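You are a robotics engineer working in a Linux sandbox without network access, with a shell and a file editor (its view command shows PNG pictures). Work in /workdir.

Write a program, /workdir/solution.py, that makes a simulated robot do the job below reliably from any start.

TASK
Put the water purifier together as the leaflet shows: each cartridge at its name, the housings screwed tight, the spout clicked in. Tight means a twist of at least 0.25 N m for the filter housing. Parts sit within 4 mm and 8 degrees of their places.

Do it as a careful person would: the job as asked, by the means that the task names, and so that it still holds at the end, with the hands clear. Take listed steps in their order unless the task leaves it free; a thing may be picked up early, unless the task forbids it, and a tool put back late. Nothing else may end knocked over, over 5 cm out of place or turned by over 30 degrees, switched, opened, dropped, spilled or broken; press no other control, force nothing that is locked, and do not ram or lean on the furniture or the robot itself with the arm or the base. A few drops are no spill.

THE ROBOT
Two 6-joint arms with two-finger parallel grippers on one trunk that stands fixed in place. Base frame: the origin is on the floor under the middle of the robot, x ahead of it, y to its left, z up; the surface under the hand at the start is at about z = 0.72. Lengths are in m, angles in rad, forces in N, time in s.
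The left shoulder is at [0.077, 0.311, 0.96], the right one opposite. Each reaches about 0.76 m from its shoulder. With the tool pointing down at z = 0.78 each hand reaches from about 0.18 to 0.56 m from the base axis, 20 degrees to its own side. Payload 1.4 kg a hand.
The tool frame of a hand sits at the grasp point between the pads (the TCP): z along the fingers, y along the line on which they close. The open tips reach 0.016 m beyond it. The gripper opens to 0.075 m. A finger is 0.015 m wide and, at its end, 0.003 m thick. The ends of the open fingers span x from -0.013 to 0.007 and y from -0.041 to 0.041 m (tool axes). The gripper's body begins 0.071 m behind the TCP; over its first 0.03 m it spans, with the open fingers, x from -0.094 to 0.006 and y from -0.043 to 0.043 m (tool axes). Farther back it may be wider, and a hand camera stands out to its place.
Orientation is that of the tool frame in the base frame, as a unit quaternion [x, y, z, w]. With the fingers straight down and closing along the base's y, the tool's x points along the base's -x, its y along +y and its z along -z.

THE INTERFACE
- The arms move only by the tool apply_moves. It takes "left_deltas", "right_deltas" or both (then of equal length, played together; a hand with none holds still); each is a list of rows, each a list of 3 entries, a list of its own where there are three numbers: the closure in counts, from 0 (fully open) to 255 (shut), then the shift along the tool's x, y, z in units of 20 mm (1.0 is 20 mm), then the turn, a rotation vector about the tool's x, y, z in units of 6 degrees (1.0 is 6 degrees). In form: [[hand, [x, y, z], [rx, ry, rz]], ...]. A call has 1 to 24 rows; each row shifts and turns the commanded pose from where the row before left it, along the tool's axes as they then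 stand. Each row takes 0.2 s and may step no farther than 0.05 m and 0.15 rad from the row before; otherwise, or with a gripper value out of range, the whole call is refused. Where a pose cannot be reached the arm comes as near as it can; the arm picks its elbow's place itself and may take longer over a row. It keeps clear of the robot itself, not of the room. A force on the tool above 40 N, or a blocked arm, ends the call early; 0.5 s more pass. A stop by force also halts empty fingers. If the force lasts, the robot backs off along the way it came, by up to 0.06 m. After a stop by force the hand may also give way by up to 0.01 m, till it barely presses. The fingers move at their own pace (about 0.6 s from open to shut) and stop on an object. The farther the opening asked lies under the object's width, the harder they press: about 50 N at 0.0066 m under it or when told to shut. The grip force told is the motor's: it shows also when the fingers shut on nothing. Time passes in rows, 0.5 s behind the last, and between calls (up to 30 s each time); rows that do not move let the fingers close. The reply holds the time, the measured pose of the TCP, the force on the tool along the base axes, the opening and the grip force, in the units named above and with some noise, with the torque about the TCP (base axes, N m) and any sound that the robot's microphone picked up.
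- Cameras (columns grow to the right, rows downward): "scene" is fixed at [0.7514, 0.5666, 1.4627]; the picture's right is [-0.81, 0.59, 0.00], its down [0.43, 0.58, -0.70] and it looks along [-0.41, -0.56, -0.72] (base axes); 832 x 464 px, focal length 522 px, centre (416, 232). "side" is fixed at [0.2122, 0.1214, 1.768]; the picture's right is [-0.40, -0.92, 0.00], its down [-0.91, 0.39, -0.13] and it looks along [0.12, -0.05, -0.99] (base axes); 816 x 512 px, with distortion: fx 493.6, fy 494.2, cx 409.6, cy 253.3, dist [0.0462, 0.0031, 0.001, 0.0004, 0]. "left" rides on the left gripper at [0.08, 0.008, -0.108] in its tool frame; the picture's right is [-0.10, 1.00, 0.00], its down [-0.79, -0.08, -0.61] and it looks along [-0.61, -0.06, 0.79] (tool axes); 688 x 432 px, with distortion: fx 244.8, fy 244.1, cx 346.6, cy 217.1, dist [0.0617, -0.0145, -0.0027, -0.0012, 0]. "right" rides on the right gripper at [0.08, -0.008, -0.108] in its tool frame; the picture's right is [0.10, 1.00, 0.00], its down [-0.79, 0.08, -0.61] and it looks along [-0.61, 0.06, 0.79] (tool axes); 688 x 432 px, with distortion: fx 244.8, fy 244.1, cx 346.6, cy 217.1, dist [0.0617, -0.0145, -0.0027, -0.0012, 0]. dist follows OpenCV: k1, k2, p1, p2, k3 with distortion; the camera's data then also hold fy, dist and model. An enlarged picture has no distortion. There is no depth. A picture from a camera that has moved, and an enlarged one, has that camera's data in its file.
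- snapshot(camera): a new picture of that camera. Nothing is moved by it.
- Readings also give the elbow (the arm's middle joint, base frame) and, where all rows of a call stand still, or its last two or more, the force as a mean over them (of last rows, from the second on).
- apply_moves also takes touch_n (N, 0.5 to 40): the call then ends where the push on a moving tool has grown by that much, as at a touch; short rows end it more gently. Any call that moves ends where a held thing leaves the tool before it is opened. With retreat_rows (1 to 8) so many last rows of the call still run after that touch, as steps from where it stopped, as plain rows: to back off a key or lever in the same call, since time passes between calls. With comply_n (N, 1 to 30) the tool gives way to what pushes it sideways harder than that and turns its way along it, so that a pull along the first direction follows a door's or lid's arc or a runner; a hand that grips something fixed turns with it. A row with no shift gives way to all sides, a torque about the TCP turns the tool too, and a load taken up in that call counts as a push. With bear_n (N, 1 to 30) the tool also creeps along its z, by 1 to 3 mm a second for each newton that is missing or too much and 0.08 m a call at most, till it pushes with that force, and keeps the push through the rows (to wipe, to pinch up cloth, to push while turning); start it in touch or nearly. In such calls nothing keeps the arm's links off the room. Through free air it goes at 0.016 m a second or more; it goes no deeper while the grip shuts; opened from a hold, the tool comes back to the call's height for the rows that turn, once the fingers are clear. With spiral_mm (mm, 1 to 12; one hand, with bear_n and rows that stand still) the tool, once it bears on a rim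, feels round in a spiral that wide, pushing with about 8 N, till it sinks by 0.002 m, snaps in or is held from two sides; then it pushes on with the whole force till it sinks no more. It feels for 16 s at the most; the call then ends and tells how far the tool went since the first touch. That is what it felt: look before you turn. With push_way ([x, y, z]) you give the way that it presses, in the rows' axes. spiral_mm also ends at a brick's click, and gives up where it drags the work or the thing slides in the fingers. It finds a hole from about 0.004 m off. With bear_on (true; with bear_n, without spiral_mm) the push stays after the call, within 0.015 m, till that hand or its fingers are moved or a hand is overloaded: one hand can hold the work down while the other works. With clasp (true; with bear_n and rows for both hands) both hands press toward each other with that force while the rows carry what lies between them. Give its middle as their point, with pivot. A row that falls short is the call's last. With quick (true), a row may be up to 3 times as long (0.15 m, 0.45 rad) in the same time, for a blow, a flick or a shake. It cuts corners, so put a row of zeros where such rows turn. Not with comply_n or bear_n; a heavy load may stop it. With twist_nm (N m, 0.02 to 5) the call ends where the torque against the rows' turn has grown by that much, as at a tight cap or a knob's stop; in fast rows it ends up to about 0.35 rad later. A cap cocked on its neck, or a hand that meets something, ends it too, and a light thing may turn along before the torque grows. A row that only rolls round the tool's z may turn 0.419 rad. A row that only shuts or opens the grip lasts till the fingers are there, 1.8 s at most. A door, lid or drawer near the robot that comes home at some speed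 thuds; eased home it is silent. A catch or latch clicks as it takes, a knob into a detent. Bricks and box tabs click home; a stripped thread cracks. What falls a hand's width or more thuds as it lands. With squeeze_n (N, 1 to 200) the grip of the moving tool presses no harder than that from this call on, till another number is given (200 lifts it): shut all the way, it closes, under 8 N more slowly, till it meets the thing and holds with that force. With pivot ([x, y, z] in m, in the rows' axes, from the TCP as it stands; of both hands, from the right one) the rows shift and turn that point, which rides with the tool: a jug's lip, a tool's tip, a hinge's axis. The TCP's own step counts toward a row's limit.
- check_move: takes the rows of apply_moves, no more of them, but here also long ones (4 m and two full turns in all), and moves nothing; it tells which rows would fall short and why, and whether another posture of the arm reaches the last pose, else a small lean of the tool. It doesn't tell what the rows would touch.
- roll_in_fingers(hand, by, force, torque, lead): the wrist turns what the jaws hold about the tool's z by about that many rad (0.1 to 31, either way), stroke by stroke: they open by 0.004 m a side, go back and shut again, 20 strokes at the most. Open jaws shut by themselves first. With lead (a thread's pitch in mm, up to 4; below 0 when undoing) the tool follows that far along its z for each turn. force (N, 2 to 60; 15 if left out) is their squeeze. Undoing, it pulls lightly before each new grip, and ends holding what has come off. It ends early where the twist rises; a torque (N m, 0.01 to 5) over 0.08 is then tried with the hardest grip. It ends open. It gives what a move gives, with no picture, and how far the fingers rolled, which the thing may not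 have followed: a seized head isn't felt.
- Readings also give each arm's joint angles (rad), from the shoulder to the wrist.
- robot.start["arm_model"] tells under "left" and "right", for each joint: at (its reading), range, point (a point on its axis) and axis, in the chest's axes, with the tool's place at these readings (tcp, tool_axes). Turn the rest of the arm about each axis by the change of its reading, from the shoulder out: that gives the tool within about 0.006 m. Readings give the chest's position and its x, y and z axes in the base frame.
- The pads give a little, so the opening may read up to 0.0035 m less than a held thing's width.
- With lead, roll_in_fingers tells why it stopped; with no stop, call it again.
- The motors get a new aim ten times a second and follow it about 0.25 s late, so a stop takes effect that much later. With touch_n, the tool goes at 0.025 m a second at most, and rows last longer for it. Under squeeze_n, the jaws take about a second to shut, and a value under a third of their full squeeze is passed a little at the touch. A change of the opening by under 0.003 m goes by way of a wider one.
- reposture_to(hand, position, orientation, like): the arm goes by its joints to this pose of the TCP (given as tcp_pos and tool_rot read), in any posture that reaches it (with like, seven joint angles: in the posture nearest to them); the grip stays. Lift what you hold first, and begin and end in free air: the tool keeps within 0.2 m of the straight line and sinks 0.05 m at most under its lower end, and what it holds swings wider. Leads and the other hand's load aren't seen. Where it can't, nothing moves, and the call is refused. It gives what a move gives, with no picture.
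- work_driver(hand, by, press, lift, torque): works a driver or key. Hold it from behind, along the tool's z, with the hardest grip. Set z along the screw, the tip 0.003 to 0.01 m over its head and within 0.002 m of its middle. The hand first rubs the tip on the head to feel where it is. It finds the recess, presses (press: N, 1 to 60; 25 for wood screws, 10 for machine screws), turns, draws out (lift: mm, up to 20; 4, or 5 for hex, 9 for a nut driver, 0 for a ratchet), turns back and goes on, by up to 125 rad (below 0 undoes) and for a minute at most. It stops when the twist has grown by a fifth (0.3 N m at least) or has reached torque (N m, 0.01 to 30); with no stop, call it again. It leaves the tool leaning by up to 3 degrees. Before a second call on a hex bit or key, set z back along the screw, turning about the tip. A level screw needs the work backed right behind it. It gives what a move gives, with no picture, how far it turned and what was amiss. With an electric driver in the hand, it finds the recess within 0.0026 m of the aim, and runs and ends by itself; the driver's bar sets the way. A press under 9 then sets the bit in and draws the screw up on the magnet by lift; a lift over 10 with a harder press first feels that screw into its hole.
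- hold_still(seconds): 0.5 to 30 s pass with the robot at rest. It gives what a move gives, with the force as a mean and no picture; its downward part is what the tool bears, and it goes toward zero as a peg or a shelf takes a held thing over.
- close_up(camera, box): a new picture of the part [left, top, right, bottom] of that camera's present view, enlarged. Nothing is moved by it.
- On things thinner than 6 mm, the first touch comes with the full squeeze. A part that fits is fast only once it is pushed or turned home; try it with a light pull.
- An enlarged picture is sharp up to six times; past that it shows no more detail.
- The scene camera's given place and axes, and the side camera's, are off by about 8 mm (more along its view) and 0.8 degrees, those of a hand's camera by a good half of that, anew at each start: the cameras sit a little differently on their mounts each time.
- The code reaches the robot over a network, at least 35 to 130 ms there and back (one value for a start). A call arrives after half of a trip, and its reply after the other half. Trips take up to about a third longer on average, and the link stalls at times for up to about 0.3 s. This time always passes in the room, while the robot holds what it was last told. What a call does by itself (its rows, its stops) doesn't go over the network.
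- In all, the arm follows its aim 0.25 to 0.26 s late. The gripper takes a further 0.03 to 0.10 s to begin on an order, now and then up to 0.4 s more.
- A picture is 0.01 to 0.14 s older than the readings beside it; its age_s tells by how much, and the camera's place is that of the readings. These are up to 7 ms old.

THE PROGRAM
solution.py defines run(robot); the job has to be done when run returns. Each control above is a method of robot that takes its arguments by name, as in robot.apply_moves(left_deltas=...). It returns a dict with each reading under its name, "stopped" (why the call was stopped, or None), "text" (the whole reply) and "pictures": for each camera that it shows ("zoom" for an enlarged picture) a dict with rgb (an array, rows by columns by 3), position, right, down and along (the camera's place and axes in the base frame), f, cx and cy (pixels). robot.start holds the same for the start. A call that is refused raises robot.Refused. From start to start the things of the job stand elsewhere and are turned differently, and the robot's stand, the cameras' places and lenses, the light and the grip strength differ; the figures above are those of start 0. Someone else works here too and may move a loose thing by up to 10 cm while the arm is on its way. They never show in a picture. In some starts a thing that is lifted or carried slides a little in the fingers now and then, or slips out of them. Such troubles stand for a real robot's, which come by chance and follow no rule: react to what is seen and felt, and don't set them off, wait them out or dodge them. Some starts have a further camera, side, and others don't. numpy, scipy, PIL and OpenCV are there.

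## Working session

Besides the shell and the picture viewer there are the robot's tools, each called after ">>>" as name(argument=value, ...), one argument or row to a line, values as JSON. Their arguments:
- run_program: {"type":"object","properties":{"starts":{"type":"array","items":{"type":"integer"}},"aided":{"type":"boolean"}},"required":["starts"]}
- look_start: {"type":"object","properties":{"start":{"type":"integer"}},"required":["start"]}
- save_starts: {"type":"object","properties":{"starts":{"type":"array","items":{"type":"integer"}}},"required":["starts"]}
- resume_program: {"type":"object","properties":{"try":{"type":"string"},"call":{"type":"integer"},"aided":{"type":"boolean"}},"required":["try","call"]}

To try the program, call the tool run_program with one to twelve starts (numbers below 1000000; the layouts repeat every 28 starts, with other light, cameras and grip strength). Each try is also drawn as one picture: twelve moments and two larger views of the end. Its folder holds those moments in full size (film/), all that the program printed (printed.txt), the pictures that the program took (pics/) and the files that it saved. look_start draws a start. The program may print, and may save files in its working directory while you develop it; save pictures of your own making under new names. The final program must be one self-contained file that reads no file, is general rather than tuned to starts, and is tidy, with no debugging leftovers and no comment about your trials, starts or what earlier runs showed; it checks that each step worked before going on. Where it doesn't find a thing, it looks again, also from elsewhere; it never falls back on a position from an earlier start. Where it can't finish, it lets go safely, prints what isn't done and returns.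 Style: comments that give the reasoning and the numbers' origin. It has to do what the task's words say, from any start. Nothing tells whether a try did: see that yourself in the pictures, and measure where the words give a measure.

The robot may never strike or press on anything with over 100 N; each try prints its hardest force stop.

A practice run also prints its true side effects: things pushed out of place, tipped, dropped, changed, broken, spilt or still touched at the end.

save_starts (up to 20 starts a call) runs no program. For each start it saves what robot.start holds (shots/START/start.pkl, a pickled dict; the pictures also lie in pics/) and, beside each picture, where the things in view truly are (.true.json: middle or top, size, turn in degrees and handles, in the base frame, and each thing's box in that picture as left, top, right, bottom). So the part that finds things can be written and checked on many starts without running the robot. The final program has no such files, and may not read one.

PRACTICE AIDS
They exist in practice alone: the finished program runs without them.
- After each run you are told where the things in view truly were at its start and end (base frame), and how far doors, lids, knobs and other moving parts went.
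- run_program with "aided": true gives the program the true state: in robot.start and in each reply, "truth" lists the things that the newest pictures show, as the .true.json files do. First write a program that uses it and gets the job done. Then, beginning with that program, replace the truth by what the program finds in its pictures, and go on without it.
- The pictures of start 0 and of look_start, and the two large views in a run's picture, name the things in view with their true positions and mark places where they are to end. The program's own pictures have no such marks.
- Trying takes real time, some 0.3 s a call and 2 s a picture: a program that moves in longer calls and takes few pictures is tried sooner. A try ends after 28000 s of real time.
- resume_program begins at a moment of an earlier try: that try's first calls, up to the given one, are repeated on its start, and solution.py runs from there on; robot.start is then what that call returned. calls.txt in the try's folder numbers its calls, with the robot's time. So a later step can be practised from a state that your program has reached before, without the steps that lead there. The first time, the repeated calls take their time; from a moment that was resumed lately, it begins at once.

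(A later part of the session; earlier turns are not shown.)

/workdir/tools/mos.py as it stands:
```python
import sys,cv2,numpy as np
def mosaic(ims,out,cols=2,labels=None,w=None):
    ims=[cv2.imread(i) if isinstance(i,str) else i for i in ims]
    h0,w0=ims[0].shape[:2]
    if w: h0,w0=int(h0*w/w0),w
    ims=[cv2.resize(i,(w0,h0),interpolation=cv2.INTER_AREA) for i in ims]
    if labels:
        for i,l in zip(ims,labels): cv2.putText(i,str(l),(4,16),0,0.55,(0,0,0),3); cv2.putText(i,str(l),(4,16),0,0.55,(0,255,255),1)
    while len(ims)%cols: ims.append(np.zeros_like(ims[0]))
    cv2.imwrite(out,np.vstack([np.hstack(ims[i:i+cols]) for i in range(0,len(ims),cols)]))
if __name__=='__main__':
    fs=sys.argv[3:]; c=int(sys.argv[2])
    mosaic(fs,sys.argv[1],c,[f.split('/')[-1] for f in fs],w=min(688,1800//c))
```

```bash
cd /workdir; for s in 30 35 38 40; do tail -n1 runs/025_start$s/notes.txt; done; ls -la runs/025_start29 runs/025_start39 runs/025_start41 | head -40; cat runs/025_start39/calls.txt | tail -n 3; dmesg 2>/dev/null | grep -i -E "oom|killed" | tail; grep -v -E "observe|surprise|travel" runs/025_start30/notes.txt | cut -c1-200
```

```text
103 wall 1633 robot 576
57 wall 1292 robot 285
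29 wall 1086 robot 133
98 wall 1725 robot 754
runs/025_start29:
total 216
drwxr-xr-x  4 agent agent   4096 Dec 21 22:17 .
drwxr-xr-x 64 agent agent   4096 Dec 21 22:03 ..
drwxr-xr-x  2 agent agent   4096 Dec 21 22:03 .link
-rw-r--r--  1 agent agent  92037 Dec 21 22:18 fit_0018.jpg
drwxr-xr-x  2 agent agent   4096 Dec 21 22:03 pics
-rw-r--r--  1 agent agent      0 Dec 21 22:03 printed.txt
-rw-r--r--  1 agent agent 107953 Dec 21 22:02 solution.py

runs/025_start39:
total 1488
drwxr-xr-x  4 agent agent    4096 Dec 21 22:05 .
drwxr-xr-x 64 agent agent    4096 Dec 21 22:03 ..
-rw-r--r--  1 agent agent     345 Jan  1  1970 calls.txt
drwxr-xr-x  2 agent agent    4096 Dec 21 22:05 film
-rw-r--r--  1 agent agent 1290668 Jan  1  1970 film.png
-rw-r--r--  1 agent agent   98016 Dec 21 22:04 fit_0018.jpg
drwxr-xr-x  2 agent agent    4096 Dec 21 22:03 pics
-rw-r--r--  1 agent agent       0 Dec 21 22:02 printed.txt
-rw-r--r--  1 agent agent  107953 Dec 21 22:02 solution.py

runs/025_start41:
total 124
drwxr-xr-x  4 agent agent   4096 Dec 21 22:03 .
drwxr-xr-x 64 agent agent   4096 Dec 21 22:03 ..
drwxr-xr-x  2 agent agent   4096 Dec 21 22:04 .link
drwxr-xr-x  2 agent agent   4096 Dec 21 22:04 pics
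-rw-r--r--  1 agent agent      0 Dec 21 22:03 printed.txt
-rw-r--r--  1 agent agent 107953 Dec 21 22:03 solution.py
16 24.2 s apply_moves
17 24.3 s close_up
18 24.4 s close_up
18 leaflet 0.6872 [ 0.688 -0.02   0.72 ] -1.518
18 candidate seal ring (1.592 1.565 1.561 0.7307)
18 examine seal ring ((0.9444 5)) 5 [0.5   0.172 0.738] [0. 0. 1.]
18 candidate seal ring (1.565 1.561 0.7307)
18 examine seal ring ((0.9632 5)) 5 [0.412 0.168 0.738] [0. 0. 1.]
18 candidate seal ring (1.561 0.7307)
18 examine seal ring ((0.9176 5)) 5 [0.588 0.176 0.738] [0. 0. 1.]
18 candidate mineral cartridge (1.615)
18 examine mineral cartridge ((0.8084 4)) 4 [0.312 0.308 0.774] [0. 0. 1.]
18 candidate carbon cartridge (1.258 1.044 0.9127 0.8004)
18 examine carbon cartridge ((0.4459 1) (0.3531 1) (0.4574 1)) 2 [0.516 0.412 0.742] [-0. -1.  0.]
20 examine carbon cartridge ((0.1698 1) (0.1655 1) (0.1311 1)) 3 [0.516 0.412 0.742] [ 0.13  -0.992  0.   ]
20 candidate carbon cartridge (1.044 0.9127 0.8004 0.6565)
20 examine carbon cartridge ((0 0) (0.374 1) (0.3406 1)) 2 [0.516 0.384 0.742] [-0. -1.  0.]
22 examine carbon cartridge ((0.1042 1) (0 0) (0.09489 1)) 3 [0.516 0.384 0.742] [ 0.13  -0.992  0.   ]
22 candidate carbon cartridge (0.9127 0.8004 0.6565)
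22 examine carbon cartridge ((0.376 1) (0.3314 1) (0 0)) 2 [0.516 0.44  0.742] [ 0.13  -0.992  0.   ]
24 examine carbon cartridge ((0.1355 1) (0 0) (0.1194 1)) 3 [0.516 0.44  0.742] [ 0.13  -0.992  0.   ]
24 candidate carbon cartridge (0.8004 0.6565)
24 examine carbon cartridge ((0.3218 3) (0.09794 1) (0.1013 1)) 5 [ 0.184 -0.152  0.742] [0. 1. 0.]
27 examine carbon cartridge ((0.1297 2) (0 0) (0 0)) 5 [ 0.184 -0.152  0.742] [0. 1. 0.]
27 candidate housing (1.474 1.456 0.9846 0.971)
27 examine housing ((0.8537 5)) 5 [ 0.344 -0.236  0.79 ] [0. 0. 1.]
27 candidate housing (1.456 0.9846 0.971 0.7366)
27 examine housing ((0.8708 5)) 5 [ 0.444 -0.164  0.79 ] [0. 0. 1.]
27 candidate housing (0.9846 0.971)
27 examine housing ((0 0) (0 0) (0 0)) 1 [ 0.636 -0.404  0.75 ] [-0.924  0.382 -0.012]
29 examine housing ((0 0) (0 0) (0 0)) 2 [ 0.636 -0.404  0.75 ] [-0.924  0.382 -0.012]
29 candidate housing (0.971)
29 examine housing ((0.9495 1)) 1 [ 0.6   -0.384  0.79 ] [0. 0. 1.]
32 examine housing ((0.8113 2)) 2 [ 0.6   -0.384  0.79 ] [0. 0. 1.]
32 leaflet 0.7331 [ 0.688 -0.024  0.72 ] -1.518
32 candidate end plug (1.645 1.574 1.489 1.174)
32 examine end plug ((0.9486 5)) 5 [0.608 0.068 0.738] [0. 0. 1.]
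32 candidate end plug (1.574 1.489 1.174 1.12)
32 examine end plug ((0.7738 4) (0.6119 3) (0.5049 3)) 5 [0.352 0.256 0.738] [0. 0. 1.]
32 candidate end plug (1.489 1.174 1.12 0.843)
32 examine end plug ((0.3677 2) (0.5179 3) (0.5871 3)) 5 [ 0.576 -0.032  0.737] [-0.799  0.     0.602]
34 examine end plug ((0.6708 4) (0.8687 4)) 5 [ 0.576 -0.032  0.738] [ 0.  0. -1.]
34 candidate sediment cartridge (1.399 1.219 1.204 1.164)
34 examine sediment cartridge ((0.5788 4)) 5 [0.428 0.312 0.774] [0. 0. 1.]
37 examine sediment cartridge ((0.6352 4)) 5 [0.428 0.312 0.774] [0. 0. 1.]
40 examine sediment cartridge ((0.6649 4)) 5 [0.428 0.312 0.774] [0. 0. 1.]
40 candidate spout (1.164 1.079 1.072 1.011)
40 examine spout ((0.835 2) (0.7728 2) (0.7834 2)) 2 [ 0.408 -0.472  0.853] [0. 0. 1.]
43 examine spout ((0.739 3) (0.2906 2) (0.3045 2)) 3 [ 0.408 -0.472  0.853] [0. 0. 1.]
62 leaflet 0.8036 [ 0.688 -0.016  0.72 ] -1.518
62 candidate carbon cartridge (1.344 1.037 0.9866)
62 examine carbon cartridge ((0.6822 4) (0.6905 4) (0.3097 2)) 5 [0.516 0.412 0.742] [-0. -1.  0.]
64 examine carbon cartridge ((0.3434 3) (0.3354 3) (0.2014 2)) 5 [0.516 0.412 0.742] [ 0.13  -0.992  0.   ]
67 examine carbon cartridge ((0.1747 2) (0.1707 2) (0.06708 1)) 5 [0.516 0.412 0.742] [ 0.13  -0.992  0.   ]
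67 candidate carbon cartridge (1.037 0.9866)
67 examine carbon cartridge ((0.1299 1) (0.564 4) (0.173 1)) 5 [0.516 0.44  0.742] [-0.13  -0.992  0.   ]
69 examine carbon cartridge ((0.09003 1) (0.1199 1) (0.2885 3)) 5 [0.516 0.44  0.742] [-0.13  -0.992  0.   ]
69 candidate carbon cartridge (0.9866)
69 examine carbon cartridge ((0.1414 1) (0.3799 3) (0.1181 1)) 5 [0.52  0.384 0.742] [-0. -1.  0.]
72 examine carbon cartridge ((0.1867 2) (0.09985 1) (0 0)) 5 [0.52  0.384 0.742] [ 0.13  -0.992  0.   ]
72 leaflet 0.8036 [ 0.688 -0.016  0.72 ] -1.518
91 leaflet 0.821 [ 0.688 -0.016  0.72 ] -1.518
91 candidate carbon cartridge (1.418 1.083 1.073)
91 examine carbon cartridge ((0.6684 4) (0.641 4) (0.1381 1)) 5 [0.516 0.412 0.742] [ 0.13  -0.992  0.   ]
93 examine carbon cartridge ((0.6549 4) (0.3411 3) (0.09946 1)) 5 [0.516 0.412 0.742] [ 0.13  -0.992  0.   ]
96 examine carbon cartridge ((0.414 3) (0.2607 3) (0.07603 1)) 5 [0.516 0.412 0.742] [ 0.13  -0.992  0.   ]
96 candidate carbon cartridge (1.083 1.073)
96 examine carbon cartridge ((0.1209 1) (0 0) (0.413 3)) 5 [0.516 0.44  0.742] [-0.13  -0.992  0.   ]
99 examine carbon cartridge ((0.1866 2) (0 0) (0 0)) 5 [0.516 0.44  0.742] [ 0.13  -0.992  0.   ]
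99 candidate carbon cartridge (1.073)
99 examine carbon cartridge ((0.2589 2) (0.1191 1) (0.4075 3)) 5 [0.52  0.384 0.742] [-0. -1.  0.]
101 examine carbon cartridge ((0.09438 1) (0.4976 3) (0.08626 1)) 5 [0.52  0.384 0.742] [-0. -1.  0.]
103 examine carbon cartridge ((0.2739 2) (0 0) (0 0)) 5 [0.52  0.384 0.742] [ 0.13  -0.992  0.   ]
103 leaflet 0.821 [ 0.688 -0.016  0.72 ] -1.518
103 FOUND base [0.39  0.009 0.75 ] [-0.  0.  1.] 2.99
103 FOUND seal ring [0.5   0.174 0.737] [ 0.013 -0.001  1.   ] 0.002019
103 FOUND seal ring [0.41  0.169 0.737] [ 0.011 -0.008  1.   ] 0.01033
103 FOUND seal ring [0.59  0.179 0.736] [ 0.005 -0.001  1.   ] 0.05229
103 FOUND sediment cartridge [0.425 0.316 0.778] [ 0.004 -0.008  1.   ] -0.3555
103 FOUND mineral cartridge [0.309 0.31  0.771] [ 0.008 -0.007  1.   ] -0.1544
103 FOUND end plug [0.61  0.068 0.73 ] [-0.001  0.008  1.   ] 0.06293
103 FOUND end plug [0.351 0.252 0.732] [ 0.011 -0.008  1.   ] -0.05137
103 FOUND end plug [ 0.577 -0.035  0.732] [0.003 0.007 1.   ] 0.1763
103 FOUND housing [ 0.347 -0.239  0.786] [0.003 0.001 1.   ] -0.006382
103 FOUND housing [ 0.45  -0.161  0.786] [0.    0.003 1.   ] 0.004432
103 FOUND housing [ 0.605 -0.396  0.791] [0.014 0.009 1.   ] -0.03244
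103 FOUND spout [ 0.403 -0.464  0.847] [-0. -0.  1.] -1.823
103 CHECKPOINT survey 103
103 wall 1633 robot 576
```

```bash
cd /workdir; python3 tools/mos.py view/m.png 3 runs/025_start30/fit_00{20,22,64,67,37,40,43,34,32}.jpg; for s in 35 38 40; do grep -E "examine|candidate" runs/025_start$s/notes.txt | cut -c1-130 | awk '{if ($1!=18 || $2=="examine") print}' | grep -v ring; echo; done
```

```text
18 examine mineral cartridge ((0.9375 5)) 5 [0.216 0.076 0.742] [-0.992  0.13   0.   ]
18 examine carbon cartridge ((0.9052 5)) 5 [0.5   0.312 0.774] [0. 0. 1.]
18 examine housing ((0.6947 3)) 4 [ 0.508 -0.368  0.79 ] [0. 0. 1.]
20 examine housing ((0.7107 4)) 5 [ 0.508 -0.368  0.79 ] [0. 0. 1.]
20 candidate housing (1.449 1.433 0.852 0.8036)
20 examine housing ((0.8509 5)) 5 [ 0.388 -0.3    0.79 ] [0. 0. 1.]
20 candidate housing (1.433)
20 examine housing ((0.8296 3)) 3 [ 0.276 -0.328  0.79 ] [0. 0. 1.]
20 candidate end plug (1.699 1.48 1.454 1.177)
20 examine end plug ((0.9997 5)) 5 [ 0.252 -0.052  0.738] [0. 0. 1.]
20 candidate end plug (1.48 1.454 1.177 1.141)
20 examine end plug ((0.9899 5)) 5 [0.208 0.016 0.737] [0.692 0.399 0.602]
20 candidate end plug (1.454 1.177 1.141 1.094)
20 examine end plug ((0.8921 5)) 5 [0.384 0.26  0.738] [0. 0. 1.]
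20 candidate sediment cartridge (1.315 1.079 0.9847 0.9432)
20 examine sediment cartridge ((0.784 3)) 3 [0.344 0.376 0.774] [0. 0. 1.]
20 candidate spout (1.222 1.031 0.9512 0.9271)
20 examine spout ((0.7935 3) (0.7366 3) (0.7285 3)) 3 [ 0.332 -0.444  0.853] [0. 0. 1.]
23 examine spout ((0.4145 3) (0.3847 3) (0.1306 1)) 4 [ 0.332 -0.444  0.853] [0. 0. 1.]
26 examine spout ((0.2849 3) (0.4689 4) (0.4873 4)) 5 [ 0.332 -0.444  0.853] [0. 0. 1.]
26 candidate spout (1.031 0.9512 0.9271 0.8664)
26 examine spout ((0.6879 3) (0.112 1) (0.1184 1)) 3 [0.22  0.556 0.853] [0. 0. 1.]
28 examine spout ((0.3642 3) (0.05931 1) (0.3563 3)) 4 [0.22  0.556 0.853] [0. 0. 1.]
30 examine spout ((0.1076 1) (0.1047 1) (0.04437 1)) 5 [0.22  0.556 0.853] [0. 0. 1.]
30 candidate spout (0.9512 0.9271 0.8664 0.8504)
30 examine spout ((0 0) (0.2282 1) (0.429 1)) 2 [ 0.508 -0.34   0.853] [0. 0. 1.]
33 examine spout ((0.1594 1) (0 0) (0 0)) 3 [ 0.508 -0.34   0.853] [0. 0. 1.]
33 candidate spout (0.9271 0.8664 0.8504 0.8312)
33 examine spout ((0 0) (0 0) (0 0)) 2 [0.496 0.332 0.853] [0. 0. 1.]
36 examine spout ((0 0) (0 0) (0 0)) 3 [0.496 0.332 0.853] [0. 0. 1.]
55 candidate spout (1.276 1.012 0.952 0.929)
55 examine spout ((0.7973 5) (0.7277 5) (0.7255 5)) 5 [ 0.328 -0.444  0.853] [0. 0. 1.]
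57 examine spout ((0.4863 4) (0.7337 5) (0.6794 5)) 5 [ 0.328 -0.444  0.853] [0. 0. 1.]

18 examine mineral cartridge ((0.9255 2)) 2 [0.224 0.412 0.742] [ 0.992 -0.13   0.   ]
20 examine mineral cartridge ((0.9127 3)) 3 [0.224 0.412 0.742] [ 0.992 -0.13   0.   ]
20 candidate carbon cartridge (1.364 0.9226)
20 examine carbon cartridge ((0.8443 4) (0 0)) 4 [0.508 0.5   0.774] [0. 0. 1.]
20 candidate housing (1.482 1.447 1.417 1.029)
20 examine housing ((0.9164 5)) 5 [ 0.264 -0.084  0.75 ] [ 0.     1.    -0.012]
20 candidate housing (1.447 1.417 1.02 0.985)
20 examine housing ((0.8442 5)) 5 [ 0.396 -0.304  0.79 ] [0. 0. 1.]
20 candidate housing (1.417 1.02 0.985)
20 examine housing ((0.8907 5)) 5 [ 0.56  -0.144  0.75 ] [ 0.131  0.991 -0.012]
20 candidate end plug (1.71 1.63 1.545)
20 examine end plug ((0.8305 4) (0.2428 1) (0.37 2)) 5 [0.6   0.3   0.738] [0. 0. 1.]
20 candidate end plug (1.63 1.545)
20 examine end plug ((0.9996 3)) 3 [0.236 0.244 0.738] [0. 0. 1.]
20 candidate end plug (1.545)
20 examine end plug ((0.6951 2) (0.6232 2) (0 0)) 3 [0.564 0.364 0.738] [0. 0. 1.]
23 examine end plug ((0.8526 3)) 4 [0.564 0.364 0.738] [0. 0. 1.]
23 candidate sediment cartridge (1.313 1.019 0.9552 0.9537)
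23 examine sediment cartridge ((0.771 3)) 3 [0.456 0.44  0.774] [0. 0. 1.]
23 candidate spout (1.046 0.9241 0.9044 0.8927)
23 examine spout ((0.8133 4) (0.7759 4) (0.7627 4)) 4 [ 0.288 -0.32   0.853] [0. 0. 1.]
26 examine spout ((0.5858 4) (0.5589 4) (0.5285 4)) 5 [ 0.288 -0.32   0.853] [0. 0. 1.]
29 examine spout ((0.6148 4) (0.3566 3) (0.3365 3)) 5 [ 0.288 -0.32   0.853] [0. 0. 1.]

18 examine mineral cartridge ((0.9201 4)) 4 [0.32  0.344 0.774] [0. 0. 1.]
18 examine carbon cartridge ((0.8905 5)) 5 [0.556 0.244 0.774] [0. 0. 1.]
18 examine housing ((0.5937 3)) 4 [ 0.38  -0.436  0.79 ] [0. 0. 1.]
20 examine housing ((0.2966 3)) 5 [ 0.38  -0.436  0.79 ] [0. 0. 1.]
20 candidate housing (1.267 1.214 1.035 1.006)
20 examine housing ((0.8922 5)) 5 [ 0.344 -0.212  0.75 ] [ 0.13   0.991 -0.012]
20 candidate housing (1.214 1.035 1.006)
20 examine housing ((0.3806 1) (0.7625 2) (0.8214 2)) 2 [ 0.612 -0.436  0.75 ] [-0.866  0.5   -0.012]
23 examine housing ((0.101 1) (0.1923 2) (0.2023 2)) 3 [ 0.612 -0.436  0.75 ] [-0.866  0.5   -0.012]
23 candidate housing (1.035 1.006)
23 examine housing ((0.3325 1) (0.3829 1) (0.345 1)) 2 [ 0.644 -0.456  0.75 ] [-0.923  0.383 -0.012]
26 examine housing ((0.1079 1) (0.8466 3) (0.09371 1)) 3 [ 0.644 -0.456  0.75 ] [-0.866  0.5   -0.012]
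26 candidate end plug (1.69 1.681 1.577 1.047)
26 examine end plug ((0.7462 4) (0.4526 3) (0.3359 2)) 5 [ 0.364 -0.016  0.738] [0. 0. 1.]
29 examine end plug ((0.8499 4) (0.533 3) (0.7277 3)) 5 [ 0.364 -0.016  0.738] [0. 0. 1.]
29 candidate end plug (1.681 1.577 1.047 1.044)
29 examine end plug ((0.9997 5)) 5 [0.62  0.144 0.738] [0. 0. 1.]
29 candidate end plug (1.577 1.047 1.044 1.039)
29 examine end plug ((0.8037 4) (0.8157 4) (0.5617 3)) 5 [0.384 0.288 0.738] [0. 0. 1.]
29 candidate sediment cartridge (1.351 1.243 1.237 1.23)
29 examine sediment cartridge ((0.8335 5) (0.7877 5) (0.2228 2)) 5 [0.528 0.348 0.742] [-0.131 -0.991  0.   ]
29 candidate spout (1.226 1.084 1.052 1.047)
29 examine spout ((0.7667 3) (0.5318 2) (0.708 3)) 3 [ 0.324 -0.456  0.853] [0. 0. 1.]
32 examine spout ((0.3469 3) (0.3204 3) (0.2406 2)) 4 [ 0.324 -0.456  0.853] [0. 0. 1.]
35 examine spout ((0.2192 3) (0.2024 3) (0.152 2)) 5 [ 0.324 -0.456  0.853] [0. 0. 1.]
35 candidate spout (1.084 1.052 1.047 1.035)
35 examine spout ((0.2818 1) (0.7187 2) (0.2684 1)) 2 [ 0.196 -0.232  0.853] [0. 0. 1.]
37 examine spout ((0.1044 1) (0.1019 1) (0.1025 1)) 3 [ 0.196 -0.232  0.853] [0. 0. 1.]
37 candidate spout (1.052 1.047 1.035 1.007)
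37 examine spout ((0.1444 1) (0.4405 3) (0.3995 2)) 5 [ 0.2   -0.128  0.853] [0. 0. 1.]
39 examine spout ((0.09393 1) (0.2523 2) (0.09259 1)) 5 [ 0.2   -0.128  0.853] [0. 0. 1.]
39 candidate spout (1.047 1.035 1.007 1.001)
39 examine spout ((0.1954 1) (0.4152 2) (0.1889 1)) 3 [ 0.196 -0.18   0.853] [0. 0. 1.]
41 examine spout ((0.1005 1) (0.2171 2) (0.09924 1)) 4 [ 0.196 -0.18   0.853] [0. 0. 1.]
60 candidate housing (1.434 0.8296)
60 examine housing ((0.776 5)) 5 [ 0.388 -0.448  0.79 ] [0. 0. 1.]
60 candidate spout (1.253 1.091 1.087 1.071)
60 examine spout ((0.7638 5) (0.7365 5) (0.7185 5)) 5 [ 0.324 -0.452  0.853] [0. 0. 1.]
62 examine spout ((0.6047 4) (0.597 4) (0.5081 4)) 5 [ 0.324 -0.452  0.853] [0. 0. 1.]
64 examine spout ((0.3084 3) (0.3751 3) (0.362 3)) 5 [ 0.324 -0.452  0.853] [0. 0. 1.]
64 candidate spout (1.091 1.087 1.071 1.048)
64 examine spout ((0.1214 1) (0 0) (0.2089 2)) 5 [ 0.2   -0.124  0.853] [0. 0. 1.]
66 examine spout ((0.07888 1) (0.07592 1) (0 0)) 5 [ 0.2   -0.124  0.853] [0. 0. 1.]
66 candidate spout (1.087 1.071 1.048 1.045)
66 examine spout ((0.2632 2) (0.3407 2) (0.1644 1)) 5 [0.2   0.112 0.853] [0. 0. 1.]
69 examine spout ((0 0) (0 0) (0 0)) 5 [0.2   0.112 0.853] [0. 0. 1.]
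69 candidate spout (1.071 1.048 1.045 1.045)
69 examine spout ((0.5866 4) (0.4413 3) (0.2832 2)) 5 [ 0.2   -0.036  0.853] [0. 0. 1.]
73 examine spout ((0.3347 3) (0 0) (0.4449 4)) 5 [ 0.2   -0.036  0.853] [0. 0. 1.]
77 examine spout ((0 0) (0.1792 2) (0 0)) 5 [ 0.2   -0.036  0.853] [0. 0. 1.]
96 candidate spout (1.293 1.107 1.092 1.026)
96 examine spout ((0.7771 5) (0.741 5) (0.7306 5)) 5 [ 0.324 -0.452  0.853] [0. 0. 1.]
98 examine spout ((0.6415 4) (0.7224 5) (0.5229 4)) 5 [ 0.324 -0.452  0.853] [0. 0. 1.]
```

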